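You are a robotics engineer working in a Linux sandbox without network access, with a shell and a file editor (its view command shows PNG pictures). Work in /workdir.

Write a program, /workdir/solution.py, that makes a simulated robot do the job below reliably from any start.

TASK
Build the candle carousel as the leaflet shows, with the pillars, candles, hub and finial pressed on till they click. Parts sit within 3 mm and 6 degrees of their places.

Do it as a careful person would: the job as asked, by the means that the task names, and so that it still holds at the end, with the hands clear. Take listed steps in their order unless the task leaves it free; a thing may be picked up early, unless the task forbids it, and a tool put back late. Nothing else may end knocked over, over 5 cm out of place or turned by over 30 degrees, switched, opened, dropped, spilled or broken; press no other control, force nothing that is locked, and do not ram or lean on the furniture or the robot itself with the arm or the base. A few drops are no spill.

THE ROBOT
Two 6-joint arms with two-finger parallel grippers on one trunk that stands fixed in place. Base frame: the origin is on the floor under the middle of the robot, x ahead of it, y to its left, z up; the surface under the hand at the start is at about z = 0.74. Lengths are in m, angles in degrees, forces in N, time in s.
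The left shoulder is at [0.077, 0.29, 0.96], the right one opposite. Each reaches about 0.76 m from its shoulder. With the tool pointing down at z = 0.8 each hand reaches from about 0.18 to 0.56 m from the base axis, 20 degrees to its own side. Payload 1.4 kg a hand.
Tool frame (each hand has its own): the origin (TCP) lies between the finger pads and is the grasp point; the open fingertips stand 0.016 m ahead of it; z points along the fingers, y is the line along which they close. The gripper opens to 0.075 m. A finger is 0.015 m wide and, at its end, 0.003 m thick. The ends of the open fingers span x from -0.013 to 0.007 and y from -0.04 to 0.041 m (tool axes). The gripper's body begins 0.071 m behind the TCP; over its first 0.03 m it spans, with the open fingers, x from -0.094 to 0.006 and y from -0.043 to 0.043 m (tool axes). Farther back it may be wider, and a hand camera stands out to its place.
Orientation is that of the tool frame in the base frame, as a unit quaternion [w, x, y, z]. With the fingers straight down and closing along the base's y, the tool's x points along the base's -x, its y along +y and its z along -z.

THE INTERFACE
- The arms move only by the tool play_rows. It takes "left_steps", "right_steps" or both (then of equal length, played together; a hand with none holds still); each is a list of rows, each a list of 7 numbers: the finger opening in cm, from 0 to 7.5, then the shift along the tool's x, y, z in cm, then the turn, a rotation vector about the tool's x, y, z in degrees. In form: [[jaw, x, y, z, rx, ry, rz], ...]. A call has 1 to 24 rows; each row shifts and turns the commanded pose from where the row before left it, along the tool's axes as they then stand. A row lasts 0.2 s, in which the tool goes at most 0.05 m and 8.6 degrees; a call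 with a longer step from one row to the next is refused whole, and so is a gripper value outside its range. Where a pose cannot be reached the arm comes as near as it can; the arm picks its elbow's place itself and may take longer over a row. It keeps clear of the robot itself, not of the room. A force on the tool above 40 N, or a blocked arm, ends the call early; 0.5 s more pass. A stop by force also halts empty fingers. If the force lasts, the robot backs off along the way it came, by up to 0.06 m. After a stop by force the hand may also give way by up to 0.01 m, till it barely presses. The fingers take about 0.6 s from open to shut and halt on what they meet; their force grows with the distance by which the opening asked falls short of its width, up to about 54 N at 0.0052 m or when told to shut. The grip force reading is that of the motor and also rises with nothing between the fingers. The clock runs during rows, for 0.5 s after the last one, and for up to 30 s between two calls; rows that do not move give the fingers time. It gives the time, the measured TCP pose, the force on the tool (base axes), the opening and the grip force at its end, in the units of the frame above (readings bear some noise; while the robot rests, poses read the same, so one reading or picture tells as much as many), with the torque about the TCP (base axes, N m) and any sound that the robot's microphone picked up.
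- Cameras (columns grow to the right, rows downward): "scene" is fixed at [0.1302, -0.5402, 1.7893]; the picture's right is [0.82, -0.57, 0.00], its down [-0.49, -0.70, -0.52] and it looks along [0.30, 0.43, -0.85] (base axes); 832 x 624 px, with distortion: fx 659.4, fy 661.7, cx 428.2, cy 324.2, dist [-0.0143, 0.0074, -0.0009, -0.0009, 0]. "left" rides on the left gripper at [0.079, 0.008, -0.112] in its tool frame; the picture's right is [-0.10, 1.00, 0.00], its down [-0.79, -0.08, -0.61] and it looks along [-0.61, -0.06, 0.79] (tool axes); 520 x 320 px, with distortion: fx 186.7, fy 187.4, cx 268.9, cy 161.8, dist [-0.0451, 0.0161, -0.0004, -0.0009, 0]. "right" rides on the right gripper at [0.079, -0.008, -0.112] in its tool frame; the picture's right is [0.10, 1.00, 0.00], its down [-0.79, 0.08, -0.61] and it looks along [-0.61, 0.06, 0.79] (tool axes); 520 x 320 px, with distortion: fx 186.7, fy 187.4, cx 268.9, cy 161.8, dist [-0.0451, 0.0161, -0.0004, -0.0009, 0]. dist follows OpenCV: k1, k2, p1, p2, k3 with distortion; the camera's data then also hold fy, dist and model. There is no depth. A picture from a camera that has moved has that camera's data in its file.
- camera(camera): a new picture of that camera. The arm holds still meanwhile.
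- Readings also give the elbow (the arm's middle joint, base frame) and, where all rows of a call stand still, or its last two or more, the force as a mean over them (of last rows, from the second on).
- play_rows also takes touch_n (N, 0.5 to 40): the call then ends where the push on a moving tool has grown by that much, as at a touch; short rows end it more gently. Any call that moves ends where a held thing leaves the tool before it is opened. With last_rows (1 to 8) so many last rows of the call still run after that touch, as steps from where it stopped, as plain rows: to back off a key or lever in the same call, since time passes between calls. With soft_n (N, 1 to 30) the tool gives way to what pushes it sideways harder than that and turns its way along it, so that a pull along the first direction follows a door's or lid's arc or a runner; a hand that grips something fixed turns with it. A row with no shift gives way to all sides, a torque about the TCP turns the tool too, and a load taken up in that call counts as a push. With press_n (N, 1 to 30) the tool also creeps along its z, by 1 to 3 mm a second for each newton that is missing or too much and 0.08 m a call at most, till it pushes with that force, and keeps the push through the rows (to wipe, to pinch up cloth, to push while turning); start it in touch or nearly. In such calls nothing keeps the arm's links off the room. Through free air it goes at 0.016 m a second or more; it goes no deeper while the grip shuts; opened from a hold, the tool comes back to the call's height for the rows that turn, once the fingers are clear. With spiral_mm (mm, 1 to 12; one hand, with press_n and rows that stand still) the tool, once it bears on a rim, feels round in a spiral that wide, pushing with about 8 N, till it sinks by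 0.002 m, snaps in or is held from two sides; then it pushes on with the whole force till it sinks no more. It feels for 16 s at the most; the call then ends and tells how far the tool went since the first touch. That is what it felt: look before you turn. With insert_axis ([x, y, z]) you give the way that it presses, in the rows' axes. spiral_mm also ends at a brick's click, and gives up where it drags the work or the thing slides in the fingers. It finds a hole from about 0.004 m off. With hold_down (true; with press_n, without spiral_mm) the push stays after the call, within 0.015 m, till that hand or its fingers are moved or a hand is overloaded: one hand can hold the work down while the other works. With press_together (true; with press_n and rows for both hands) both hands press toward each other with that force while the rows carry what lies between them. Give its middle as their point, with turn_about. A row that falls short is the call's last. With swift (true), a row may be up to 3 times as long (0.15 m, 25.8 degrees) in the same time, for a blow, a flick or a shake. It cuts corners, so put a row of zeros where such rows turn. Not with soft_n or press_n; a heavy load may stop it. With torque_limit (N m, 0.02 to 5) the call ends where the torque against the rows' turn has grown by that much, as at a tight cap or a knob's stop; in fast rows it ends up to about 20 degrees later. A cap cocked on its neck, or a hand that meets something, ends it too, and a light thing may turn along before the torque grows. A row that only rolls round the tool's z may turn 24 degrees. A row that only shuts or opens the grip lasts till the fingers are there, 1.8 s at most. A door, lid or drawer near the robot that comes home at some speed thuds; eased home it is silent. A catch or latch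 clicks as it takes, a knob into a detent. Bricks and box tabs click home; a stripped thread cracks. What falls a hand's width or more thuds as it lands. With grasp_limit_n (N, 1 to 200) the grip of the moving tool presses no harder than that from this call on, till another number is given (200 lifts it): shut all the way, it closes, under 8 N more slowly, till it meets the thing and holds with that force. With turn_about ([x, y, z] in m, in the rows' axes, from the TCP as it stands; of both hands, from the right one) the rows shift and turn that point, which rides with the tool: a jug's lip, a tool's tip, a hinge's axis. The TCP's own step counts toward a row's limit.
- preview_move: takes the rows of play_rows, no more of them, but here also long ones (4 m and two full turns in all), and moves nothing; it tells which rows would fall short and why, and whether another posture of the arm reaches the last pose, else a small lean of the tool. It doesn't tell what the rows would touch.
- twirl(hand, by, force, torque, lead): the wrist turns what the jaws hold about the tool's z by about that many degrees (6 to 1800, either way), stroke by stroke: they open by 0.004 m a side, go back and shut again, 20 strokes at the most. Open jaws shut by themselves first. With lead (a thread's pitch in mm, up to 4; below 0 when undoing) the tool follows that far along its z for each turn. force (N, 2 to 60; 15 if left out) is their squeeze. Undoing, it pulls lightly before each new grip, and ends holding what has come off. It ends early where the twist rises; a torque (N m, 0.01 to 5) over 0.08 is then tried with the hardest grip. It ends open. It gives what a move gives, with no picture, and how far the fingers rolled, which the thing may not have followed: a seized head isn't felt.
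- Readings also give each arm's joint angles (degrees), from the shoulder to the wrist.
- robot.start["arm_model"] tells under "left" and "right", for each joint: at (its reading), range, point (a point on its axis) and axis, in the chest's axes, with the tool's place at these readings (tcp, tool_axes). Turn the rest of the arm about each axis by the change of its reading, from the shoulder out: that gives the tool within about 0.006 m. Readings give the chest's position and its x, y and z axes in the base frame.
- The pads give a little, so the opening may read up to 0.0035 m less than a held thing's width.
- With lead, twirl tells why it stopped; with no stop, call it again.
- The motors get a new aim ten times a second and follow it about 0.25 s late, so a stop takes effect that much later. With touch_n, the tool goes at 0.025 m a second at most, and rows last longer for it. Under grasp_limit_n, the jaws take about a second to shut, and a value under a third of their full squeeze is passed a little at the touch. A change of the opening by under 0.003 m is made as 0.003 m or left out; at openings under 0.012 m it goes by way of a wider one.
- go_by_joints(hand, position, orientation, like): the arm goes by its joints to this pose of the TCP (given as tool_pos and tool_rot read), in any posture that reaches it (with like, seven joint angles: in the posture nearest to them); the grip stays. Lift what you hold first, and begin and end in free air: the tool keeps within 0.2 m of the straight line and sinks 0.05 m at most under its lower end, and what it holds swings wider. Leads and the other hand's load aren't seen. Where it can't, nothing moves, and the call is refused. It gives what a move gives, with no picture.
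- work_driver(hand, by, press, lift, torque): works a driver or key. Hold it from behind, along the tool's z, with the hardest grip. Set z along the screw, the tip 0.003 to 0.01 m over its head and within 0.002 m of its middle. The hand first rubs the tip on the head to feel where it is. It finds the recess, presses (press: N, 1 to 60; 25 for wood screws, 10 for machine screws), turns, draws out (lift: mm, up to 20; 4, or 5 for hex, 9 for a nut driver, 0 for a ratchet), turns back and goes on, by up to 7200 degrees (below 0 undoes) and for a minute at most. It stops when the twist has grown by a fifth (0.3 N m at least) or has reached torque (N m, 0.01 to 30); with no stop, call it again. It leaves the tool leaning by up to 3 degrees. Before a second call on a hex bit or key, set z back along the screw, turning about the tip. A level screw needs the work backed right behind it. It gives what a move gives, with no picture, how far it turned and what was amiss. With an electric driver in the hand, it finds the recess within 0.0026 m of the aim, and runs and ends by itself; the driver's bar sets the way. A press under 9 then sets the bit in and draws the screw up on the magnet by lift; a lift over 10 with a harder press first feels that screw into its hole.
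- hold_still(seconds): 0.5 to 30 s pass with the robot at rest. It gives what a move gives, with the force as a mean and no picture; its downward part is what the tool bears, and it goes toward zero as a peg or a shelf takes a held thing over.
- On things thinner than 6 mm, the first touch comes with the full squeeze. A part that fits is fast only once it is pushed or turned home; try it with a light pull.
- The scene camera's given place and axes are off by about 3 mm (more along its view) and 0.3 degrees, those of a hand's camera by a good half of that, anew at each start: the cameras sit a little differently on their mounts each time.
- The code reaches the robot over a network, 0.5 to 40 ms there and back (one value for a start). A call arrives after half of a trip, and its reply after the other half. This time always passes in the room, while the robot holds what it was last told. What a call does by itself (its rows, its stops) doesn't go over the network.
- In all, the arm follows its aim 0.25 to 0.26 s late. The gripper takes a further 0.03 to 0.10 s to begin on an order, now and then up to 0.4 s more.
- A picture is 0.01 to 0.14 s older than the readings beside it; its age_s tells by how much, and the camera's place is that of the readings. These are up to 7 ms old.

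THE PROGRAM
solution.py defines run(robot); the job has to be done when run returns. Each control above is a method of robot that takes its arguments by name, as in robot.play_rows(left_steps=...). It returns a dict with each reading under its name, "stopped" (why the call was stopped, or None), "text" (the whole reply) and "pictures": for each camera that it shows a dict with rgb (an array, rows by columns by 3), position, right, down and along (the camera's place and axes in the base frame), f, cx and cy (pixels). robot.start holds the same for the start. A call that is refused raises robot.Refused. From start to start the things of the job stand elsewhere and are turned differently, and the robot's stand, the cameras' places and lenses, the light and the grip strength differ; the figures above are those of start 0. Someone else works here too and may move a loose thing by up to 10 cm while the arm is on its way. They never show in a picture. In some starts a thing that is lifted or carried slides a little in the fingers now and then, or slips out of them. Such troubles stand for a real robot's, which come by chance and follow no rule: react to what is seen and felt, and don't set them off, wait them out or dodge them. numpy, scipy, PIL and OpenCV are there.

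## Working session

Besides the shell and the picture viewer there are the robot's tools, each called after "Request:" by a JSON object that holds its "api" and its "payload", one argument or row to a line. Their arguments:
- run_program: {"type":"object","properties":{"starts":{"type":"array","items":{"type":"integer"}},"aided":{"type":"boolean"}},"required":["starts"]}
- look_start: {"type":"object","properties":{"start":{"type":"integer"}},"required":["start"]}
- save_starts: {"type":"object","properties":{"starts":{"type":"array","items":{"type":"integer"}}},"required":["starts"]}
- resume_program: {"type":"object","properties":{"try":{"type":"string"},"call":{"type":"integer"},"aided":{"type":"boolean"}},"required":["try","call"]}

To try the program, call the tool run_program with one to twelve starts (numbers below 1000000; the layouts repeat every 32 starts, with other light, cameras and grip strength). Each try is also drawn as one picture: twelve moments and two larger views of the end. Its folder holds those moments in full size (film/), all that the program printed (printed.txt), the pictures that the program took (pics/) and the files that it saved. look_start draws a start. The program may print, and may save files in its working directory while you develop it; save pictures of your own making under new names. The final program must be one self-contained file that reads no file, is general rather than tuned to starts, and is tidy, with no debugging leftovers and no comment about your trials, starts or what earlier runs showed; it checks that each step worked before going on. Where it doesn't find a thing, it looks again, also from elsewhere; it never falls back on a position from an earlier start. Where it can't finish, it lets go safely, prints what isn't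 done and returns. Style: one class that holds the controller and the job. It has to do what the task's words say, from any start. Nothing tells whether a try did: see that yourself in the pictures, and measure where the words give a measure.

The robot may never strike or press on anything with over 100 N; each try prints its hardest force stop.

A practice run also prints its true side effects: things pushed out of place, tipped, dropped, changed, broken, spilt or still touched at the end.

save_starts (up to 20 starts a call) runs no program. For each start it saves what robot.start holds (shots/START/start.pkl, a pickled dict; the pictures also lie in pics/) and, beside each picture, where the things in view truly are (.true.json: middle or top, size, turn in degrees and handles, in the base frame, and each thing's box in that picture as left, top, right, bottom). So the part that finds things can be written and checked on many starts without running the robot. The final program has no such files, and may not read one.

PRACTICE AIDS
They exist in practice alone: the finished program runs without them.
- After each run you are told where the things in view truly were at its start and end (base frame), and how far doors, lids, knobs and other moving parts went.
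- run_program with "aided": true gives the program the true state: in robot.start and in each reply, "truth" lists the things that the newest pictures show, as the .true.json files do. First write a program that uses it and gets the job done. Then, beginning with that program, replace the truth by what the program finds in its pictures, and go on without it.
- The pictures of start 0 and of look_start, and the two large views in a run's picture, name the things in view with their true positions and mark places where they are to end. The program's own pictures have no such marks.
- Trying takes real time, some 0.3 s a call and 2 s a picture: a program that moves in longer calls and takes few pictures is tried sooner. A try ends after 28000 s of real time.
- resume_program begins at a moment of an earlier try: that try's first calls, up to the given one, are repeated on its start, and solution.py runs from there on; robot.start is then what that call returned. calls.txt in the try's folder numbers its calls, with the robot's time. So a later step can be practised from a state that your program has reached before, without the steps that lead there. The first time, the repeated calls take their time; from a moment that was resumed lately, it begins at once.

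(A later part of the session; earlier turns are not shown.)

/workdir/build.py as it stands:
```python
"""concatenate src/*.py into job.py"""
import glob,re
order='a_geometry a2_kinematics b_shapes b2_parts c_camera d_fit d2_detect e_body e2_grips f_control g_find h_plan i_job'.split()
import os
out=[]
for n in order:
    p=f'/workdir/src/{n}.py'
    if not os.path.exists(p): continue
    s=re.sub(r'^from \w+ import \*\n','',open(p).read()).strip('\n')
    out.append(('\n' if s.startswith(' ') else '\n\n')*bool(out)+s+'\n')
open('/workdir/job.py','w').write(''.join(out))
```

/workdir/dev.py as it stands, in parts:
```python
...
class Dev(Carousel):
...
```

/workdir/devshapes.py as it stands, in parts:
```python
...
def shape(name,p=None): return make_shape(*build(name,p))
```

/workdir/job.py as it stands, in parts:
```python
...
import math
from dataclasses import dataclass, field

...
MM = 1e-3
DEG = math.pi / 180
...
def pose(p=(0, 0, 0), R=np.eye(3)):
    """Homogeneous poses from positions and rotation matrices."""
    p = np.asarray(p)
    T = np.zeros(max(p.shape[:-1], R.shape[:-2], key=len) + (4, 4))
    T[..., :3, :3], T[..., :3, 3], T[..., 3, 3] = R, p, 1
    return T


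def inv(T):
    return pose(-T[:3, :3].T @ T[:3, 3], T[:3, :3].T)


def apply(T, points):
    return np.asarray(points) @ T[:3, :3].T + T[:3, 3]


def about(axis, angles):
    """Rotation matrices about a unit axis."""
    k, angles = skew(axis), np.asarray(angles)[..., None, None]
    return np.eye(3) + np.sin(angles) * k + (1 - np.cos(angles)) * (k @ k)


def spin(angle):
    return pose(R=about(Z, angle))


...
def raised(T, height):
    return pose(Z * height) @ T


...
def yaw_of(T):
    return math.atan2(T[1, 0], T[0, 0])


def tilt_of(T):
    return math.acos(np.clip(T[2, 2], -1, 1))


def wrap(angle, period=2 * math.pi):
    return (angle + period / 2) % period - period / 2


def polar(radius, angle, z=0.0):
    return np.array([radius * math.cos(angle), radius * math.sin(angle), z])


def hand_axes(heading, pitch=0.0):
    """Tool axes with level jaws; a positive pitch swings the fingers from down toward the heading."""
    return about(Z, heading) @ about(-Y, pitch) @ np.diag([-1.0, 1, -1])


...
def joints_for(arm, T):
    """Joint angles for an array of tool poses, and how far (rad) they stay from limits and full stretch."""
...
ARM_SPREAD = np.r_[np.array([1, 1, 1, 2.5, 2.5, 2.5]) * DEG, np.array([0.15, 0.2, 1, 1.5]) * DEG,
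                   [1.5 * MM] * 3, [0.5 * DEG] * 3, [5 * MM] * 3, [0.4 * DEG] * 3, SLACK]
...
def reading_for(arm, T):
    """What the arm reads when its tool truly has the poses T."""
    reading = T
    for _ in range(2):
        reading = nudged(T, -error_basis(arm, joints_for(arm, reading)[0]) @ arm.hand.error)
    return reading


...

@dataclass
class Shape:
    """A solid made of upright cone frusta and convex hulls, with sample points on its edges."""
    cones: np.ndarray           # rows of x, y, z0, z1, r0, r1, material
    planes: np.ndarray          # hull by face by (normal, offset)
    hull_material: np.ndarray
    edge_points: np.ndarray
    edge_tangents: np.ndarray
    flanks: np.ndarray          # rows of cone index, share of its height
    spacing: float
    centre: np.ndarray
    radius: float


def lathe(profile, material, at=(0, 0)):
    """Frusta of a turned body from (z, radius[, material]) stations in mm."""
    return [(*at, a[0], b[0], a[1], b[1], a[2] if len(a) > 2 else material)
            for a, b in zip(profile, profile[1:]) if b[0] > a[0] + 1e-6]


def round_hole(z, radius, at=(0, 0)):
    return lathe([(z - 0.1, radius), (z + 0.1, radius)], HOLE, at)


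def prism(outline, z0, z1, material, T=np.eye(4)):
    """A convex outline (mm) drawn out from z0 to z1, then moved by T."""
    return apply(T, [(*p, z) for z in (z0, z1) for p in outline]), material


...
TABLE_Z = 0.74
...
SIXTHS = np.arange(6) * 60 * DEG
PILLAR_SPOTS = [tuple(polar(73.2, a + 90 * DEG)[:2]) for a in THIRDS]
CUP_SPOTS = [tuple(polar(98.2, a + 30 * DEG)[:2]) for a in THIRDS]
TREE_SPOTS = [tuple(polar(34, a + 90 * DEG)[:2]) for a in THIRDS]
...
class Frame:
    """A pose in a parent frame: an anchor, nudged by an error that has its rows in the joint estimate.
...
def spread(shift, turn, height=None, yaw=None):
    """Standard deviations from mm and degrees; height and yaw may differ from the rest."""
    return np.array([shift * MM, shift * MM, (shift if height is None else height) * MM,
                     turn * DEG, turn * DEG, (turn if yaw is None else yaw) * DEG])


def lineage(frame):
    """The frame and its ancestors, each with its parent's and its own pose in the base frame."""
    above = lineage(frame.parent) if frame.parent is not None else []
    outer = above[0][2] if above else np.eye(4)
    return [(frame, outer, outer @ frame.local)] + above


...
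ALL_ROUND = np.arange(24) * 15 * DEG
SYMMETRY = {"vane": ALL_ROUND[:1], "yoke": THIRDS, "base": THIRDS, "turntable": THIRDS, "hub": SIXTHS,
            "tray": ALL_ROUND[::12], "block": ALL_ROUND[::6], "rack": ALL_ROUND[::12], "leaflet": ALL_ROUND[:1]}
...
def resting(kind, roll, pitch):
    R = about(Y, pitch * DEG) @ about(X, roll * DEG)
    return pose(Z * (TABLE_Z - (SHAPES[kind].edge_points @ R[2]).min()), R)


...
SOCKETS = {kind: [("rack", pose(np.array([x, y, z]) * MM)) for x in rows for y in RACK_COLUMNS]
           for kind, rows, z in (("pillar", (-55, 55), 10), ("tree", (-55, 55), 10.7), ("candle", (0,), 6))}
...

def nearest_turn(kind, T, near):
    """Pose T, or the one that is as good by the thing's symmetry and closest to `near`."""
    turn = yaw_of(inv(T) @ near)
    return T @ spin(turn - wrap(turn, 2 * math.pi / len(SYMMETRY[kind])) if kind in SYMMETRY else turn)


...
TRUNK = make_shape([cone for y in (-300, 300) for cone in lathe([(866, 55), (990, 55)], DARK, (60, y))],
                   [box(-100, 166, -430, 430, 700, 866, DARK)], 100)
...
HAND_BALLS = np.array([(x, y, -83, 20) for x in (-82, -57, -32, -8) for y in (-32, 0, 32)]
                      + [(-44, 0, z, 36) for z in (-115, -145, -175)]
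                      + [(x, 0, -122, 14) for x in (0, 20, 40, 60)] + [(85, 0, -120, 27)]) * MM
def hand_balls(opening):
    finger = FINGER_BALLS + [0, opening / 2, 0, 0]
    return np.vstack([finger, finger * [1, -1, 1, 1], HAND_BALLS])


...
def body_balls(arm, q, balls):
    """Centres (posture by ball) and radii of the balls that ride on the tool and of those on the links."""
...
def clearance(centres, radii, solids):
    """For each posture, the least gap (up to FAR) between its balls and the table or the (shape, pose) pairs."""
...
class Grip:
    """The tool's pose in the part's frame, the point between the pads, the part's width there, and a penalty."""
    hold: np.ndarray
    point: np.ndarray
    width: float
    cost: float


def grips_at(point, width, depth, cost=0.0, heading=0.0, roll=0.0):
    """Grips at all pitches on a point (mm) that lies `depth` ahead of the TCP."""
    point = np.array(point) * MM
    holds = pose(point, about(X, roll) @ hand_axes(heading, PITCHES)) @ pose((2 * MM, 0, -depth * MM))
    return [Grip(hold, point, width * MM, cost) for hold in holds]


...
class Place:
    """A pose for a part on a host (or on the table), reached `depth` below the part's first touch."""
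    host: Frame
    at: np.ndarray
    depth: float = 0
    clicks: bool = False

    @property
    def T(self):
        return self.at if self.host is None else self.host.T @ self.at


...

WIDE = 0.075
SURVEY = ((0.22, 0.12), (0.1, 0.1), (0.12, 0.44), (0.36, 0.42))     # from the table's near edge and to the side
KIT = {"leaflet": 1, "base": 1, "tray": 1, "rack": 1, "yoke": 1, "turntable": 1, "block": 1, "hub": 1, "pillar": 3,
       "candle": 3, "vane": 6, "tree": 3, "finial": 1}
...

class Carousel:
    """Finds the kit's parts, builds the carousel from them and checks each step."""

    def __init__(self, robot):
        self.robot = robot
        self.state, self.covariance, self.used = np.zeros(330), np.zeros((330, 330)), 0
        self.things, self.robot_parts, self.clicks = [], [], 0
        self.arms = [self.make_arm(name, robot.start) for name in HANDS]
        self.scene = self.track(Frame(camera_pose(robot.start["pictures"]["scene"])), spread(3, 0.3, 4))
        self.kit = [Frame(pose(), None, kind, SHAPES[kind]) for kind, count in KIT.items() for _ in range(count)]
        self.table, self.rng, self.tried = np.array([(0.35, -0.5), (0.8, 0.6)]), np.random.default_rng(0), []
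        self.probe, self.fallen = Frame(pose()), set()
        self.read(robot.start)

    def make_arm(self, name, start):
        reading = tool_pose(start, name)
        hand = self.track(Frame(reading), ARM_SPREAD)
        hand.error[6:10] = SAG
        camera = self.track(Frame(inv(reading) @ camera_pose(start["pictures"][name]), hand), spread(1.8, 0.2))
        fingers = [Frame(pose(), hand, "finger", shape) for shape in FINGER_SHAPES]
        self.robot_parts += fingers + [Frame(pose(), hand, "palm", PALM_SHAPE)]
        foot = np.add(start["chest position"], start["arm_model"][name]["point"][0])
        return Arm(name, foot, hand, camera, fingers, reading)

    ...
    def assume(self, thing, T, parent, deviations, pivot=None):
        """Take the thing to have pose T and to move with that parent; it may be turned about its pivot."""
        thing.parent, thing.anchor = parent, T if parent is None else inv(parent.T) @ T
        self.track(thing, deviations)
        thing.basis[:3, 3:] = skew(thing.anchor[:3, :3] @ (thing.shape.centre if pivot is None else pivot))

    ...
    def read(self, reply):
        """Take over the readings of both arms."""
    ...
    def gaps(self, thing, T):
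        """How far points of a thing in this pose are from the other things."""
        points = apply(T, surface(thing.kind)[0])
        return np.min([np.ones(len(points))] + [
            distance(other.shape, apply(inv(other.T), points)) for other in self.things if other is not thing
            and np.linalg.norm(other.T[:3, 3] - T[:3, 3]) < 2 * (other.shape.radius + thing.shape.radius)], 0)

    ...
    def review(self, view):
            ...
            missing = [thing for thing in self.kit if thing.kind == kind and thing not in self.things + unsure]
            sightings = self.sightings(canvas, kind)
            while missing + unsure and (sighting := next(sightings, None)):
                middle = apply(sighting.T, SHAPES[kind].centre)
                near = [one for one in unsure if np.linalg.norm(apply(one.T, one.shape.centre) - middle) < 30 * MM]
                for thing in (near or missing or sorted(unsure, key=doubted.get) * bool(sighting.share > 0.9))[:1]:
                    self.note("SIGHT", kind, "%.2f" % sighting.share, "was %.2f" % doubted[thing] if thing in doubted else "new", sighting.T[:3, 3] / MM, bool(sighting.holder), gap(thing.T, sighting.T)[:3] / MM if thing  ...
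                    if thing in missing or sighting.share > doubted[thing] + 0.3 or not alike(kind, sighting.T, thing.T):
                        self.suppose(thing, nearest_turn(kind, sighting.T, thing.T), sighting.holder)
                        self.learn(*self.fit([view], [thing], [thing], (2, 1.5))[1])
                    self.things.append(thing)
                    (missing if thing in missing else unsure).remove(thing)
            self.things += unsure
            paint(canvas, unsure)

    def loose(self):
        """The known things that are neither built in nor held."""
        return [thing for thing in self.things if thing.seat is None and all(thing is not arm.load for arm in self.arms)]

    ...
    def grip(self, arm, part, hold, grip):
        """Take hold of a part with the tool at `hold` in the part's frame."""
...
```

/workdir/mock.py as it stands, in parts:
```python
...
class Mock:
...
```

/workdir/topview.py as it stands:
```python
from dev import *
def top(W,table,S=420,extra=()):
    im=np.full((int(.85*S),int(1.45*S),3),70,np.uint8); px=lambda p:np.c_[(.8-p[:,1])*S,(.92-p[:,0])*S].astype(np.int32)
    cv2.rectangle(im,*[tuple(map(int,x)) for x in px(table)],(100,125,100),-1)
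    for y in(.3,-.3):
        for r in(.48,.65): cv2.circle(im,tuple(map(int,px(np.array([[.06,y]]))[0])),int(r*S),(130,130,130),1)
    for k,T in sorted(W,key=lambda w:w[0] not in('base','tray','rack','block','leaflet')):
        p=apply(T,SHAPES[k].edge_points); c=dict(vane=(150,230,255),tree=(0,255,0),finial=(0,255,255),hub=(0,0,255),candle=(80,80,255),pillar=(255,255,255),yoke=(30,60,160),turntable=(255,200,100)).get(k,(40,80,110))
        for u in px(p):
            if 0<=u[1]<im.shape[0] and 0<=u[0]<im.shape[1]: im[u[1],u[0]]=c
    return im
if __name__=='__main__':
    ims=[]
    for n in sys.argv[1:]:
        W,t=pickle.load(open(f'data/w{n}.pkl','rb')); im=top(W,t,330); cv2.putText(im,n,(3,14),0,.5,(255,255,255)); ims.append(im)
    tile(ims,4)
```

View /workdir/shots/13/pics/000_scene.png

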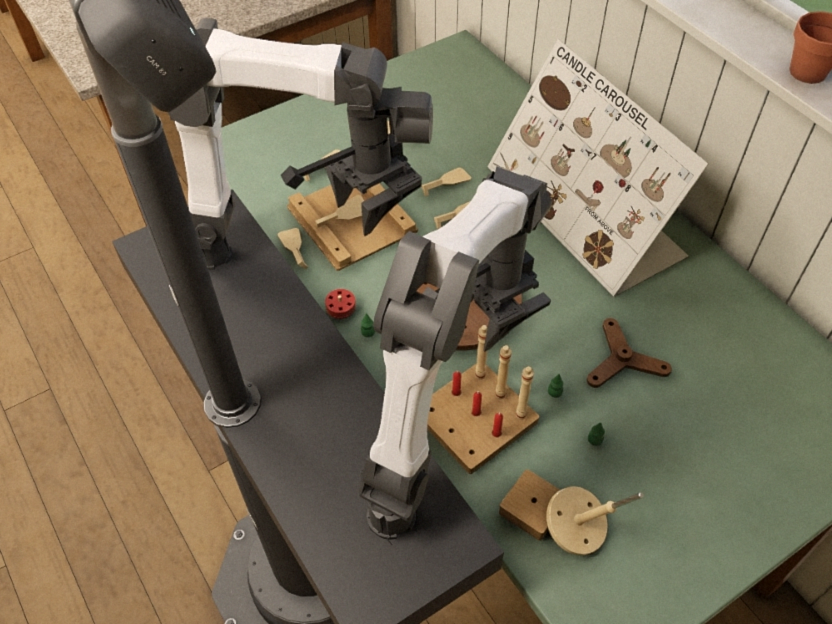

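```bash
cd /workdir && python3 - <<'E'
import re
p='src/d2_detect.py'; s=open(p).read()
s=s.replace('''def nearest_turn(kind, T, near):
    """Pose T, or the one that is as good by the thing's symmetry and closest to `near`."""
    turn = yaw_of(inv(T) @ near)
    return T @ spin(turn - wrap(turn, 2 * math.pi / len(SYMMETRY[kind])) if kind in SYMMETRY else turn)''','''def nearest_turn(T, near, turns):
    """Pose T spun as close to `near` as it gets: by one of some even turns, or by any angle if there are none."""
    turn = yaw_of(inv(T) @ near)
    return T @ spin(turn if turns is None else turn - wrap(turn, 2 * math.pi / len(turns)))''')
open(p,'w').write(s)
p='src/g_find.py'; s=open(p).read()
s=s.replace("nearest_turn(kind, sighting.T, thing.T)","nearest_turn(sighting.T, thing.T, SYMMETRY.get(kind))")
open(p,'w').write(s)
E
cat > src/e2_grips.py <<'E'
from e_body import *
# ---------------------------------------------------------------- ways to hold the parts, and their places

PITCHES = np.arange(-130, 131, 10) * DEG
JAW_PLAY = 14 * MM
HOVER = 40 * MM
KEYED = {kind: SYMMETRY[kind] for kind in ("vane", "yoke")}     # the other parts fit however they are spun


@dataclass(eq=False)
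class Grip:
    """The tool's pose in the part's frame, the point between the pads, the part's width there, and a penalty.

    Jaws that shut askew on a square bar roll it, so that the grip becomes another.
    """
    hold: np.ndarray
    point: np.ndarray
    width: float
    cost: float
    becomes: "Grip" = None


def grips_at(point, width, depth, cost=0.0, heading=0.0, roll=0.0):
    """Grips at all pitches on a point (mm) that lies `depth` ahead of the TCP."""
    point = np.array(point) * MM
    holds = pose(point, about(X, roll) @ hand_axes(heading, PITCHES)) @ pose((2 * MM, 0, -depth * MM))
    return [Grip(hold, point, width * MM, cost) for hold in holds]


def vane_grips():
    grips = []
    for heading in (0, math.pi):
        for x, depth, cost in ((8, 9, 0), (8, 12, 0.3), (21, 9, 0.3), (21, 12, 0.6), (34, 13, 1.5)):
            for face, penalty in ((0, 0), (90, 2), (-90, 2)) if depth > 9 else ((0, 0),):
                square = grips_at((x, 0, 5.4), 10.2, depth, cost + penalty, heading, face * DEG)
                grips += square
                for askew in (-30, -15, 15, 30) if depth > 9 else ():
                    rolled = grips_at((x, 0, 5.4), 10.2, depth, cost + penalty + abs(askew) / 15, heading, (face + askew) * DEG)
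                    grips += [replace(grip, becomes=other) for grip, other in zip(rolled, square)]
    return [grip for grip in grips if abs(grip.hold[0, 2]) < 0.95 and grip.hold[2, 2] < 0.6]


def yoke_grips():
    grips = [grip for heading in ALL_ROUND[:8] for grip in grips_at((0, 0, 19), 27.4, 9, 0, heading)]
    grips += [grip for turn in (-90, 90) for grip in grips_at((0, 45, 7), 29.6, 11, 0.8, turn * DEG)]
    return grips + [grip for heading in ALL_ROUND for grip in grips_at((0, 73, 6), 28, 12, 3, heading)[7:20]]


GRIPS = {
    "turntable": grips_at((0, 0, 100), 14.2, 3) + grips_at((0, 0, 123), 16.2, 3, 0.1) + grips_at((0, 0, 165), 7.4, 3, 0.6),
    "tree": grips_at((0, 0, 24), 24, 7) + grips_at((0, 0, 37), 22, 7, 0.3),
    "pillar": grips_at((0, 0, 85), 15.8, 3) + grips_at((0, 0, 110), 16.5, 3, 0.3),
    "candle": grips_at((0, 0, 45), 13.8, 3) + grips_at((0, 0, 57), 13.8, 6, 0.3),
    "yoke": yoke_grips(),
    "hub": grips_at((0, 0, 20), 56, 7),
    "vane": vane_grips(),
    "finial": grips_at((0, 0, 22), 19, 9) + grips_at((0, 0, 22), 19, 5, 0.1),
}
JAWS = {kind: min(max(grip.width for grip in grips) + JAW_PLAY, 0.075) for kind, grips in GRIPS.items()}


def backed(tools, distance=HOVER):
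    return tools @ pose(-distance * Z)


@dataclass(eq=False)
class Place:
    """A pose for a part on a host (or on the table), reached `depth` below the part's first touch."""
    host: Frame
    at: np.ndarray
    depth: float = 0
    clicks: bool = False

    @property
    def T(self):
        return self.at if self.host is None else self.host.T @ self.at


def spots(places, z):
    return [pose(np.array([*place, z]) * MM) for place in places]


# In the leaflet's order: what bears each kind of part, where, how deep it goes in, and whether it clicks.
SEATS = {"turntable": ("base", spots([(0, 0)], 5.5), 19 * MM, False),
         "tree": ("turntable", spots(TREE_SPOTS, 23.5), 9 * MM, False),
         "pillar": ("base", spots(PILLAR_SPOTS, 7.5), 8.5 * MM, True),
         "candle": ("base", spots(CUP_SPOTS, 19), 12 * MM, True),
         "yoke": ("base", spots([(0, 0)], 148), 9.5 * MM, False),
         "hub": ("turntable", spots([(0, 0)], 186.3), 12 * MM, True),
         "vane": ("hub", list(spin(SIXTHS) @ spots([(18.9, 0)], 29.2)), 12 * MM, False),
         "finial": ("hub", spots([(0, 0)], 29.2), 11.5 * MM, True)}
SOCKET_DEPTHS = {"pillar": 8.5 * MM, "tree": 8.6 * MM, "candle": 13 * MM, "turntable": 23 * MM, "vane": 12 * MM}
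# Roll and pitch in which a part can be set down on the table, with a penalty.
STANDS = {"turntable": [(0, 25, 3)], "tree": [(0, 97.5, 1)], "pillar": [(0, 90, 3)], "candle": [(0, 0, 1), (0, 90, 3)],
          "yoke": [(0, 0, 0)], "hub": [(0, 0, 0)], "vane": [(-30, 8, 0)], "finial": [(0, 0, 1), (0, 85, 1)]}

TIPS = {"vane": -12 * MM * Z}
SEARCH = [polar(1.1 * MM * math.sqrt(k), 2.4 * k) for k in (0, 0, *range(2, 18))]
IN_HAND = np.array([1 * MM, 0.4 * MM, 1 * MM, 1 * DEG, 2.5 * DEG, 1 * DEG])
FIRM = spread(0.2, 0.15, 0.1, 0.3)
PLAY = {"base": spread(0.7, 0, 0, 0.4), "turntable": spread(0.2, 1.5, 0.1, 3), "tree": spread(0.3, 1.5, 0.1, 1),
        "yoke": spread(0.5, 0.3, 0.3, 0.4), "vane": spread(0.3, 1.5, 0.2, 2), "candle": spread(0.2, 0.5, 0.1, 1),
        "finial": spread(0.2, 1, 0.1, 1)}
E
sed -i 's/from dataclasses import dataclass, field/from dataclasses import dataclass, field, replace/' src/a_geometry.py
cat > src/h_plan.py <<'E'
    # ------------------------------------------------------------ choosing grips and places

    def rate(self, arm, tools, jaw, solids, rise=HOVER, own=()):
        """The cost of each tool pose, come down to from above or behind; infinite where it cannot be."""
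        costs, flat = np.full(tools.shape[:-2], np.inf), tools.reshape(-1, 4, 4)
        lowest = (flat[:, 2, :3] @ HAND_BALLS[:, :3].T + flat[:, 2, 3:] - HAND_BALLS[:, 3]).min(1)
        chosen = np.flatnonzero((lowest > TABLE_Z) & (joints_for(arm, flat)[1] > -4 * DEG))
        if len(chosen):
            both = np.stack([flat[chosen], backed(flat[chosen]), raised(flat[chosen], rise)])
            slack = joints_for(arm, reading_for(arm, both))[1].min(0)
            chosen, both, slack = chosen[slack > 2 * DEG], both[:, slack > 2 * DEG], slack[slack > 2 * DEG]
        if len(chosen):
            q, balls = joints_for(arm, both)[0], hand_balls(jaw)
            room = clearance(*body_balls(arm, q[0], balls), solids + list(own))
            for postures in q[1:]:
                clear = room > 0.5 * MM
                room[clear] = np.minimum(room[clear], clearance(*body_balls(arm, postures[clear], balls), solids))
            wrist = np.abs(q[0, :, 4] - math.pi / 2) / (70 * DEG)
            cost = 2 * np.exp(-slack / (6 * DEG)) + 3 * np.exp(-room / (3 * MM)) + 2 * wrist ** 4
            costs.reshape(-1)[chosen] = np.where(room > 0.5 * MM, cost, np.inf)
        return costs

    def rotor(self):
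        """The built-in things that turn with the turntable."""
        return [thing for thing in self.things if thing.seat
                and any(frame.kind == "turntable" for frame, _, _ in lineage(thing))]

    def station(self, part, place, wanted, penalty=0.0, turn=0.0):
        """Rate the wanted grips (by arm) on a part at a place, with the rotor turned so far."""
        rotor, holds = self.rotor(), np.array([grip.hold for grip in GRIPS[part.kind]])
        motion = rotor[0].T @ spin(turn) @ inv(rotor[0].T) if turn else pose()
        solids = [(TRUNK, pose())] + [(thing.shape, motion @ thing.T if thing in rotor else thing.T)
                                      for thing in self.things if thing is not part]
        T, rise = motion @ place.T, HOVER + place.depth + 0.045 * (part.kind == "yoke" and place.host is not None)
        tools = (T @ spin(KEYED.get(part.kind, ALL_ROUND)))[:, None] @ holds
        costs = np.full((len(self.arms), *tools.shape[:2]), np.inf)
        for arm, cost, chosen in zip(self.arms, costs, wanted):
            cost[:, chosen] = self.rate(arm, tools[:, chosen], JAWS[part.kind], solids, rise, [(part.shape, T)])
        return Station(place, turn, penalty, costs.min(1), tools[costs.argmin(1), np.arange(len(holds))])

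    def goals(self, part, wanted):
        """The seats that the part may take next, also as they will stand once the rotor is turned."""
        taken = [thing.seat for thing in self.things]
        seats = [seat for seat in self.seats[part.kind] if seat not in taken]
        if part.kind not in ("vane", "finial") or len(seats) == 6:
            return [self.station(part, seat, wanted, 30 * (max(s.T[0, 3] for s in seats) - seat.T[0, 3]) * (part.kind != "vane")) for seat in seats]
        goals = []
        for yaw in ALL_ROUND if part.kind == "vane" else ALL_ROUND[:4] - 15 * DEG:
            turn, seat = min(((wrap(yaw - yaw_of(seat.at)), seat) for seat in seats), key=lambda pair: abs(pair[0]))
            pokes = math.ceil(abs(turn) / POKE - 0.01)
            goals.append(self.station(part, seat, wanted, 1.2 * pokes, turn * (pokes > 0)))
        return goals

    def stops(self, part, count):
        """Places, with penalties, where a part can be set down to be gripped anew."""
        sockets = [Place(holder, at, SOCKET_DEPTHS[part.kind]) for name, at in SOCKETS.get(part.kind, [])
                   for holder in self.things if holder.kind == name]
        stops = [(place, 1.0) for place in sockets if self.gaps(part, raised(place.T, place.depth + 5 * MM)).min() > 2 * MM]
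        rng = np.random.default_rng(0)
        for x, y, yaw in rng.uniform((self.table[0, 0] + 0.03, -0.45, -math.pi), (0.62, 0.55, math.pi), (8 * count, 3)):
            *angles, penalty = STANDS[part.kind][rng.integers(len(STANDS[part.kind]))]
            T = pose((x, y, 0), about(Z, yaw)) @ resting(part.kind, *angles)
            if (len(stops) < count and apply(T, part.shape.edge_points)[:, 0].min() > self.table[0, 0] + 0.02
                    and self.gaps(part, T).min() > 20 * MM):
                stops.append((Place(None, T), penalty))
        return stops

    def plan(self, parts, count=0):
        """The first move of the cheapest way to seat one of these like parts, by way of at most two of so many stops."""
        grips = GRIPS[parts[0].kind]
        index = {grip: k for k, grip in enumerate(grips)}
        after, extra = np.array([index[grip.becomes or grip] for grip in grips]), np.array([grip.cost for grip in grips])
        every, best = np.ones((len(self.arms), len(grips)), bool), Move()
        for part in parts:
            start = self.station(part, Place(None, part.T), every)
            held = np.zeros_like(every)
            for row, costs in zip(held, start.costs):
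                row[after[np.isfinite(costs)]] = True
            if not held.any():
                continue
            stations = self.goals(part, every & (after == np.arange(len(grips))) if count else held)
            ahead = [station.penalty for station in stations]
            if count:
                seating = np.min([station.costs[:, after] + station.penalty for station in stations], 0)
                stops = [self.station(part, place, every, REGRIP + penalty) for place, penalty in self.stops(part, count)]
                for _ in range(2):
                    onward = np.array([(stop.costs + extra + seating).min() + stop.penalty for stop in stops])
                    seating = np.min([seating] + [stop.costs[:, after] + cost for stop, cost in zip(stops, onward)], 0)
                stations, ahead = stations + stops, ahead + list(onward)
            for station, rest in zip(stations, ahead):
                costs = start.costs + extra + station.costs[:, after] + rest
                a, k = np.unravel_index(costs.argmin(), costs.shape)
                best = min(best, Move(costs[a, k], part, self.arms[a], grips[k], inv(part.T) @ start.tools[a, k],
                                      station.place, station.tools[a, after[k]], station.turn))
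        return best
E
python3 - <<'E'
p='/workdir/src/f_control.py'; s=open(p).read()
s=s.replace('''class Carousel:
''','''@dataclass
class Station:
    """A place for a part, after a turn of the rotor: by arm and grip, the cost of holding it there and the tool's pose."""
    place: Place
    turn: float
    penalty: float
    costs: np.ndarray
    tools: np.ndarray


@dataclass(eq=False)
class Move:
    """One carry of a part, with the tool's pose in the part's frame and its pose at the place."""
    cost: float = np.inf
    part: Frame = None
    arm: Arm = None
    grip: Grip = None
    hold: np.ndarray = None
    place: Place = None
    tool: np.ndarray = None
    turn: float = 0.0

    def __lt__(self, other):
        return self.cost < other.cost


class Carousel:
''')
s=s.replace('WIDE = 0.075\n','WIDE = 0.075\nPOKE, REGRIP = 60 * DEG, 4.0     # the rotor\'s turn by one poke, and the cost of gripping anew\n')
s=s.replace('''        self.probe, self.fallen = Frame(pose()), set()
''','''        self.probe, self.fallen = Frame(pose()), set()
        self.seats = {kind: [Place(self.first(host), at, depth, clicks) for at in poses]
                      for kind, (host, poses, depth, clicks) in SEATS.items()}
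''')
s=s.replace('''    def make_arm(self''','''    def first(self, kind):
        return next(thing for thing in self.kit if thing.kind == kind)

    def make_arm(self''')
open(p,'w').write(s)
E
cat > t_plan.py <<'E'
"""offline planner test: t_plan.py starts"""
from dev import *
from mock import Mock
def world(n,seed=0):
    os.makedirs(f'/tmp/plan{os.getpid()}',exist_ok=True); os.chdir(f'/tmp/plan{os.getpid()}')
    s=Dev(Mock(n)); s.verbose=False; W,s.table=pickle.load(open(f'/workdir/data/w{n}.pkl','rb')); rng=np.random.default_rng(n+100*seed)
    for k,T in W:
        t=[x for x in s.kit if x.kind==k and x not in s.things][0]
        if k=='vane' and n==13 and T[0,3]>.75: continue
        s.assume(t,T,None,spread(1,1)); s.things.append(t)
    for a in s.arms: a.hand.error[:6]=rng.normal(size=6)*ARM_SPREAD[:6]*.8; a.hand.error[16:19]=rng.normal(size=3)*.004
    return s,rng
def sim(n,seed=0,kinds=SEATS):
    s,rng=world(n,seed); out=[]; t0=time.time()
    for kind in SEATS:
        o=[]
        for _ in range(14):
            parts=[t for t in s.loose() if t.kind==kind]
            if not parts: break
            m=s.plan(parts) if kind in kinds else Move()
            if m.cost>6.5 and kind in kinds:
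                for p in parts:
                    m=min(m,s.plan([p],40))
                    if m.cost<12: break
            if m.part is None:
                p=parts[0]; seat=[x for x in s.seats[kind] if x not in [t.seat for t in s.things]][0]
                if kind in kinds:
                    ok=np.isfinite(s.station(p,Place(None,p.T),np.ones((2,len(GRIPS[kind])),bool)).costs).any(); o.append('FAIL-'+('seat' if ok else 'pick r%.2f'%min(np.linalg.norm((p.T[:3,3]-a.foot)[:2]) for a in s.arms)))
                s.assume(p,seat.T,seat.host,FIRM); p.seat=seat; continue
            if m.turn:
                tt=s.first('turntable'); s.assume(tt,tt.T@spin(m.turn),tt.parent,FIRM); o.append('t%.0f'%(m.turn/DEG))
            seat=m.place in s.seats[kind]
            T=m.place.T if kind in KEYED else m.place.T@spin(rng.uniform(0,6.3))
            s.assume(m.part,T,m.place.host,FIRM); m.part.seat=m.place if seat else None
            o.append('%s%.0f'%(m.arm.name[0].upper(),m.cost)+('' if seat else '>'+(m.place.host.kind if m.place.host else 'tab%.0f'%(tilt_of(T)/DEG)))+'~'*(m.grip.becomes is not None))
        if kind in kinds: out.append(kind[:3]+':'+','.join(o))
    print(n,'%.0fs'%(time.time()-t0),' '.join(out),flush=True)
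if __name__=='__main__':
    kinds=[a for a in sys.argv[1:] if not a.isdigit()] or SEATS
    for n in sys.argv[1:]:
        if n.isdigit(): sim(int(n),0,kinds)
E
python3 build.py && export OMP_NUM_THREADS=1 && python3 -c "
from job import *
print({k:len(g) for k,g in GRIPS.items()})" && (timeout 500 python3 t_plan.py 0 2 & timeout 500 python3 t_plan.py 1 3; wait)
```

```text
{'turntable': 81, 'tree': 54, 'pillar': 54, 'candle': 54, 'yoke': 582, 'hub': 27, 'vane': 1930, 'finial': 54}Traceback (most recent call last):
  File "/workdir/t_plan.py", line 41, in <module>
    if n.isdigit(): sim(int(n),0,kinds)
                    ~~~^^^^^^^^^^^^^^^^
  File "/workdir/t_plan.py", line 20, in sim
    m=s.plan(parts) if kind in kinds else Move()
      ~~~~~~^^^^^^^
  File "/workdir/job.py", line 1596, in plan
    after, extra = np.array([index[grip.becomes or grip] for grip in grips]), np.array([grip.cost for grip in grips])
                             ~~~~~^^^^^^^^^^^^^^^^^^^^^^
KeyError: Grip(hold=array([[ 0.6,  0. , -0.8,  0. ],
       [ 0. ,  1. ,  0. ,  0. ],
       [ 0.8,  0. ,  0.6, -0. ],
       [ 0. ,  0. ,  0. ,  1. ]]), point=array([0., 0., 0.]), width=0.010199999999999999, cost=0.3, becomes=None)
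Traceback (most recent call last):
  File "/workdir/t_plan.py", line 41, in <module>
    if n.isdigit(): sim(int(n),0,kinds)
                    ~~~^^^^^^^^^^^^^^^^
  File "/workdir/t_plan.py", line 20, in sim
    m=s.plan(parts) if kind in kinds else Move()
      ~~~~~~^^^^^^^
  File "/workdir/job.py", line 1596, in plan
    after, extra = np.array([index[grip.becomes or grip] for grip in grips]), np.array([grip.cost for grip in grips])
                             ~~~~~^^^^^^^^^^^^^^^^^^^^^^
KeyError: Grip(hold=array([[ 0.6,  0. , -0.8,  0. ],
       [ 0. ,  1. ,  0. ,  0. ],
       [ 0.8,  0. ,  0.6, -0. ],
       [ 0. ,  0. ,  0. ,  1. ]]), point=array([0., 0., 0.]), width=0.010199999999999999, cost=0.3, becomes=None)
```

```bash
cd /workdir && python3 - <<'E'
p='src/e2_grips.py'; s=open(p).read()
s=s.replace("heading, face * DEG)\n","heading, face * DEG)[6:21]\n").replace("(face + askew) * DEG)\n","(face + askew) * DEG)[6:21]\n")
s=s.replace("    return [grip for grip in grips if abs(grip.hold[0, 2]) < 0.95 and grip.hold[2, 2] < 0.6]\n","    return grips\n")
open(p,'w').write(s)
E
python3 build.py && export OMP_NUM_THREADS=1 && (timeout 550 python3 t_plan.py 0 2 & timeout 550 python3 t_plan.py 1 3; wait) 2>&1 | tail -20
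```

```text
1 10s tur:R1 tre:R2,L1,FAIL-pick r0.33 pil:L1,L1,L1 can:R1,L1,L1 yok:R4 hub:R1 van:L1,L2,L2,L3~,L3~,t15,L6 fin:R3
0 25s tur:L1 tre:L2,R3,L4 pil:R1,L1,L1 can:L1,R1,L1 yok:R4 hub:L1 van:L2,L3,L3,t60,L4~,L14>tray~,t60,L3,FAIL-seat fin:R11>tab85,R3
3 22s tur:R1 tre:R2,L2,FAIL-seat pil:L1,R1,R1 can:R1,L1,R1 yok:R4 hub:R1 van:L3~,t-60,L5,R6~,L10>tab31,t-60,L4~,L13>tray,R4,FAIL-pick r0.73 fin:FAIL-pick r0.40
2 15s tur:R1 tre:L2,R1,R2 pil:R1,L1,L1 can:L1,R1,R1 yok:R4 hub:L1 van:L3~,L3~,L3~,L5~,t15,L6,t-180,L8 fin:FAIL-pick r0.32
```

```bash
cd /workdir && export OMP_NUM_THREADS=1 && (timeout 570 python3 t_plan.py $(seq 4 2 31) > /tmp/e.txt 2>&1 & timeout 570 python3 t_plan.py $(seq 5 2 31) > /tmp/o.txt 2>&1; wait); sort -n /tmp/e.txt /tmp/o.txt
```

```text
4 16s tur:R1 tre:L1,R1,L3 pil:R1,R1,R1 can:L1,R1,R1 yok:R4 hub:L1 van:L2,L3,t45,L3,t60,L5,L7~,FAIL-seat fin:R3
5 19s tur:R1 tre:L2,R1,R1 pil:L1,L1,L1 can:R1,L1,R1 yok:R4 hub:R1 van:L1,L2,L3~,L3~,t45,R8,FAIL-seat fin:L3
6 17s tur:R1 tre:L1,L1,R1 pil:L1,L1,R1 can:R1,L1,R1 yok:R4 hub:R1 van:L2,L2,L3~,t-60,L3,t-60,L4,t-75,L7~ fin:FAIL-pick r0.31
7 20s tur:R1 tre:L2,L3,R9>rack,L3 pil:L1,L1,R1 can:R1,L1,R1 yok:R4 hub:R1 van:R2,L2,L3~,t-45,L4,t-60,L4,t-180,L7~ fin:R12>tab85,R3
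8 15s tur:R1 tre:L1,L1,R1 pil:L1,L1,R1 can:R1,L1,R1 yok:R4 hub:L1 van:L1,L2,L3~,t-60,L3,t-60,L5,t-15,L5 fin:R11>tab85,R3
9 9s tur:R1 tre:R3,R3,FAIL-pick r0.26 pil:R1,R1,R1 can:L1,R1,R1 yok:R4 hub:R1 van:L2,L3~,t45,L3,L4~,t60,L5~,L5~ fin:FAIL-pick r0.37
10 20s tur:R1 tre:L1,L1,R11>tab98,FAIL-pick r0.41 pil:L1,L1,L1 can:L1,L1,L1 yok:R4 hub:L1 van:L2,L3~,L4,L4~,t15,L5~,L11>tab31~,L3 fin:FAIL-pick r0.37
11 14s tur:R1 tre:L1,R1,R1 pil:L1,L1,L1 can:L1,R1,R1 yok:R4 hub:R1 van:L1,L2,L3,t-60,L4,t-60,L4~,L13>tab31~,L4 fin:FAIL-pick r0.21
12 15s tur:R1 tre:L2,R2,R1 pil:R1,L1,L1 can:L1,R1,R1 yok:R4 hub:R1 van:R2,L3~,L4,t60,L4~,L5~,L13>tab31~,t60,L4 fin:R3
13 7s tur:R1 tre:R1,L1,L1 pil:L1,L1,L1 can:L1,R1,R1 yok:R4 hub:R1 van:L2,L3~,L4,L6~ fin:FAIL-pick r0.35
14 15s tur:R1 tre:R1,R1,R1 pil:R1,R1,R1 can:L1,R1,R1 yok:R4 hub:R1 van:L2,L2,t60,L4,L5~,t60,L6~,FAIL-seat fin:L2
15 22s tur:R1 tre:L1,R1,R1 pil:R1,L1,R1 can:R1,R1,R1 yok:R4 hub:R1 van:L2,R3~,L3,t-60,L5,L7~,t-120,R8~ fin:R10>tab85,R3
16 21s tur:R1 tre:L2,R2,R20>rack,R14>tab98,R6 pil:L1,R1,R1 can:R1,L1,R1 yok:R4 hub:R1 van:L1,R3,t60,L4,t-60,L10~,L13>tray,L4,FAIL-pick r0.73 fin:L3
17 12s tur:R1 tre:L1,L1,R1 pil:R1,L1,R1 can:L1,R1,R1 yok:R4 hub:R1 van:L2,L3~,L3~,L4~,R4,t105,L6~ fin:R3
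18 16s tur:R1 tre:R1,L1,R1 pil:L1,L1,R1 can:L1,R1,R1 yok:R4 hub:R1 van:L1,R3~,L3~,L3~,t-60,L6~,L11>tray,t-60,L3 fin:FAIL-pick r0.44
19 25s tur:R1 tre:L2,R2,R3 pil:R1,R1,R1 can:L1,R1,R1 yok:R4 hub:R1 van:L1,R3,L3~,t60,L4,L11>tab31~,L3~,L16>tab31,R10>tab31,t-60,R4~ fin:R3
20 17s tur:L1 tre:L2,R2,FAIL-seat pil:R1,L1,L1 can:L1,R1,L1 yok:R13>tab0,L4 hub:L1 van:L2,L3,L3,L3~,t-60,L4~,L3 fin:R11>tab85,R3
21 15s tur:R0 tre:R2,R3,FAIL-pick r0.10 pil:L1,L1,R1 can:L1,R1,R1 yok:R4 hub:R2 van:L2,L2,L4~,t15,L5,t-60,L5,FAIL-seat fin:FAIL-pick r0.31
22 15s tur:R1 tre:L2,R2,R1 pil:R1,L1,R1 can:L1,R1,R1 yok:R4 hub:R1 van:L1,L3~,R3~,L4,t15,L6,FAIL-seat fin:L3
23 8s tur:R1 tre:L1,R1,R2 pil:R1,R1 can:L1,L1,R1 yok:R4 hub:R1 van:L3~,L4~,R4~,t-15,L5,t-15,L5,FAIL-pick r0.56 fin:FAIL-pick r0.21
24 33s tur:R1 tre:L1,R1,R1 pil:L1,R1,R1 can:R1,L1,R1 yok:FAIL-pick r0.72 hub:R1 van:L2,L3~,R5~,t60,L7~,L14>tab31,L8>tab31,L3~,L17>tab31,L10>tab31,t60,L4~ fin:L11>tab85,L2
25 20s tur:R1 tre:L2,L3,R9>rack,R3 pil:L1,L1,L1 can:R1,L1,R1 yok:R5 hub:L1 van:L2,L3,t-60,L4,t-60,L4~,L11>tab31,t-60,L4,FAIL-seat fin:FAIL-pick r0.32
26 16s tur:L1 tre:R2,L2,R9>rack,L3 pil:L1,L1,L1 can:R1,L1,L1 yok:FAIL-seat hub:L1 van:L2,L2,L3,L3~,t60,L5~,t-30,L6~ fin:L3
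27 32s tur:R1 tre:L1,R1,L1 pil:L1,L1,R1 can:R1,L1,R1 yok:R4 hub:R1 van:L2,L3,t15,L8~,L10>tray,L2,L12>tray,t60,L4,L11>tab31,L3~ fin:L11>tab85,L3
28 17s tur:R1 tre:R1,L1,R1 pil:L1,L1,R1 can:R1,L1,R1 yok:R4 hub:R1 van:L2,L3,L3~,L3~,t60,L6,L10>tray,L2 fin:R11>tab85,R3
29 12s tur:R1 tre:L1,R1,R1 pil:R1,L1,L1 can:L1,R1,R1 yok:R4 hub:L1 van:L1,L2,L3~,R3~,L4~,t60,L5~ fin:R3
30 28s tur:R1 tre:L1,R2,R1 pil:L1,R1,R1 can:R1,L1,R1 yok:R4 hub:R1 van:R5~,t30,L4,t-60,L5,L6~,L14>tray,t60,R5,L18>tab31~,L8>tab31,L3~ fin:L12>tab85,L3
31 12s tur:R1 tre:L1,R1,R1 pil:L1,L1,L1 can:R1,L1,L1 yok:R5 hub:L1 van:L2,L2,L3~,t-60,L4,L4,t-60,L4~ fin:R3
```

```bash
cd /workdir && python3 - <<'E'
s=open('t_plan.py').read()
s=s.replace("def sim(","""def why(s,p,T,rise=HOVER):
    g=GRIPS[p.kind]; tools=(T@spin(KEYED.get(p.kind,ALL_ROUND)))[:,None]@np.array([x.hold for x in g]); o=[]
    n=lambda sol,own=():sum(np.isfinite(s.rate(a,tools,JAWS[p.kind],sol,rise,own)).sum() for a in s.arms)
    base=n([]); o.append('at %s tilt %.0f yaw %.0f axis %.0f free %d own %d trunk %d'%(T[:3,3]/MM,tilt_of(T)/DEG,yaw_of(T)/DEG,math.atan2(T[1,2],T[0,2])/DEG,base,n([],[(p.shape,T)]),n([(TRUNK,pose())])))
    base=n([(TRUNK,pose())],[(p.shape,T)])
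    for t in s.things:
        if t is not p:
            k=n([(TRUNK,pose()),(t.shape,t.T)],[(p.shape,T)])
            if k<base*.8: o.append('%s%s %d'%(t.kind,'*'*bool(t.seat),k))
    return ' '.join(o)
def sim(""")
s=s.replace("                s.assume(p,seat.T","                if kind in kinds: o[-1]+=' ['+why(s,p,p.T)+']'+(' ['+why(s,p,seat.T,.095)+']' if kind=='yoke' else '')\n                s.assume(p,seat.T")
open('t_plan.py','w').write(s)
E
export OMP_NUM_THREADS=1 && (timeout 570 python3 t_plan.py finial tree yoke 2 6 10 18 20 24 26 16 > /tmp/e.txt 2>&1 & timeout 570 python3 t_plan.py finial tree yoke 1 3 9 11 13 21 23 25 > /tmp/o.txt 2>&1; wait); sort -n /tmp/e.txt /tmp/o.txt | sed 's/  */ /g'
```

```text
1 2s tre:R2,L3,FAIL-pick r0.33 [at [ 374.5 -212.5 756. ] tilt 97 yaw 2 axis -88 free 33 own 33 trunk 33 block 3 pillar 23 pillar 14 candle 25] yok:R4 fin:R3
2 2s tre:L2,L3,R4 yok:R4 fin:FAIL-pick r0.32 [at [333.7 140.2 747.7] tilt 85 yaw -73 axis -164 free 5 own 5 trunk 3 yoke* 1 pillar* 2 vane* 2 vane* 0]
3 5s tre:L2,R2,FAIL-seat [at [ 559.6 -163.6 739.4] tilt 0 yaw 0 axis -91 free 168 own 168 trunk 168 pillar 130] yok:R4 fin:FAIL-pick r0.40 [at [362.6 -44.4 747.3] tilt 86 yaw -43 axis -133 free 0 own 0 trunk 0]
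6 3s tre:L1,R1,R1 yok:R4 fin:FAIL-pick r0.31 [at [217.1 30.8 747.9] tilt 85 yaw -72 axis 2 free 26 own 26 trunk 5 yoke* 0 hub* 3 pillar* 0 vane* 3 vane* 3 vane* 0 vane* 0 turntable* 3 vane* 3]
9 2s tre:R3,R3,FAIL-pick r0.26 [at [ 317.8 -295.3 754.9] tilt 97 yaw -10 axis -100 free 0 own 0 trunk 0] yok:R4 fin:FAIL-pick r0.37 [at [364.7 -84.5 748.1] tilt 85 yaw 80 axis 174 free 0 own 0 trunk 0]
10 7s tre:L1,L1,R13>tab98,R12>tab98,FAIL-pick r0.41 [at [ 443.1 -437.9 755.3] tilt 98 yaw -19 axis 77 free 0 own 0 trunk 0] yok:R4 fin:FAIL-pick r0.37 [at [ 429.1 -235.6 748.2] tilt 86 yaw -53 axis -144 free 0 own 0 trunk 0]
11 3s tre:R2,R1,L1 yok:R4 fin:FAIL-pick r0.21 [at [235.8 188.1 747.8] tilt 85 yaw -60 axis -150 free 0 own 0 trunk 0]
13 2s tre:L1,R1,L1 yok:R4 fin:FAIL-pick r0.35 [at [248.4 -5.9 747.2] tilt 85 yaw -24 axis -114 free 4 own 4 trunk 2 vane* 1 vane* 1]
16 1s tre:R2,L2,L4 yok:R4 fin:L3
18 2s tre:L2,R1,L1 yok:R4 fin:FAIL-pick r0.44 [at [ 494.7 -229.5 748. ] tilt 85 yaw -77 axis 11 free 0 own 0 trunk 0]
20 11s tre:L2,R2,FAIL-seat [at [606.6 -17.2 739.7] tilt 0 yaw -0 axis -165 free 51 own 51 trunk 51] yok:R13>tab0,L4 fin:R11>tab85,R3
21 3s tre:R2,R2,FAIL-pick r0.10 [at [ 162.1 -284.1 746.6] tilt 65 yaw 29 axis -9 free 114 own 114 trunk 30 rack 1 pillar 2 candle 1] yok:R4 fin:FAIL-pick r0.31 [at [179. -14.6 747.1] tilt 85 yaw -51 axis 39 free 0 own 0 trunk 0]
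23 2s tre:L1,R1,R2 yok:R4 fin:FAIL-pick r0.21 [at [239.7 182.8 747.4] tilt 86 yaw 32 axis -58 free 2 own 2 trunk 2 vane* 0 vane* 1 candle* 1]
24 8s tre:R2,L2,FAIL-seat [at [ 323.3 -406.2 740. ] tilt 0 yaw 0 axis -174 free 305 own 305 trunk 280] yok:FAIL-pick r0.72 [at [ 779.4 -358.6 740. ] tilt 0 yaw -39 axis -54 free 0 own 0 trunk 0] [at [548.2 3.4 888. ] tilt 0 yaw 37 axis -1 free 260 own 147 trunk 260] fin:L11>tab85,FAIL-pick r0.29 [at [340.6 382.6 747.8] tilt 85 yaw -154 axis 103 free 0 own 0 trunk 0]
25 4s tre:L2,L2,R8>rack,L2 yok:R5 fin:FAIL-pick r0.32 [at [355.2 183.3 747.6] tilt 85 yaw 29 axis 119 free 5 own 5 trunk 5 vane* 0]
26 6s tre:R2,L2,R9>rack,L3 yok:FAIL-seat [at [ 621.2 -208.6 740. ] tilt 0 yaw -38 axis -88 free 80 own 42 trunk 80] [at [544.4 111.5 888. ] tilt 0 yaw 38 axis 30 free 262 own 148 trunk 262] fin:L3
```

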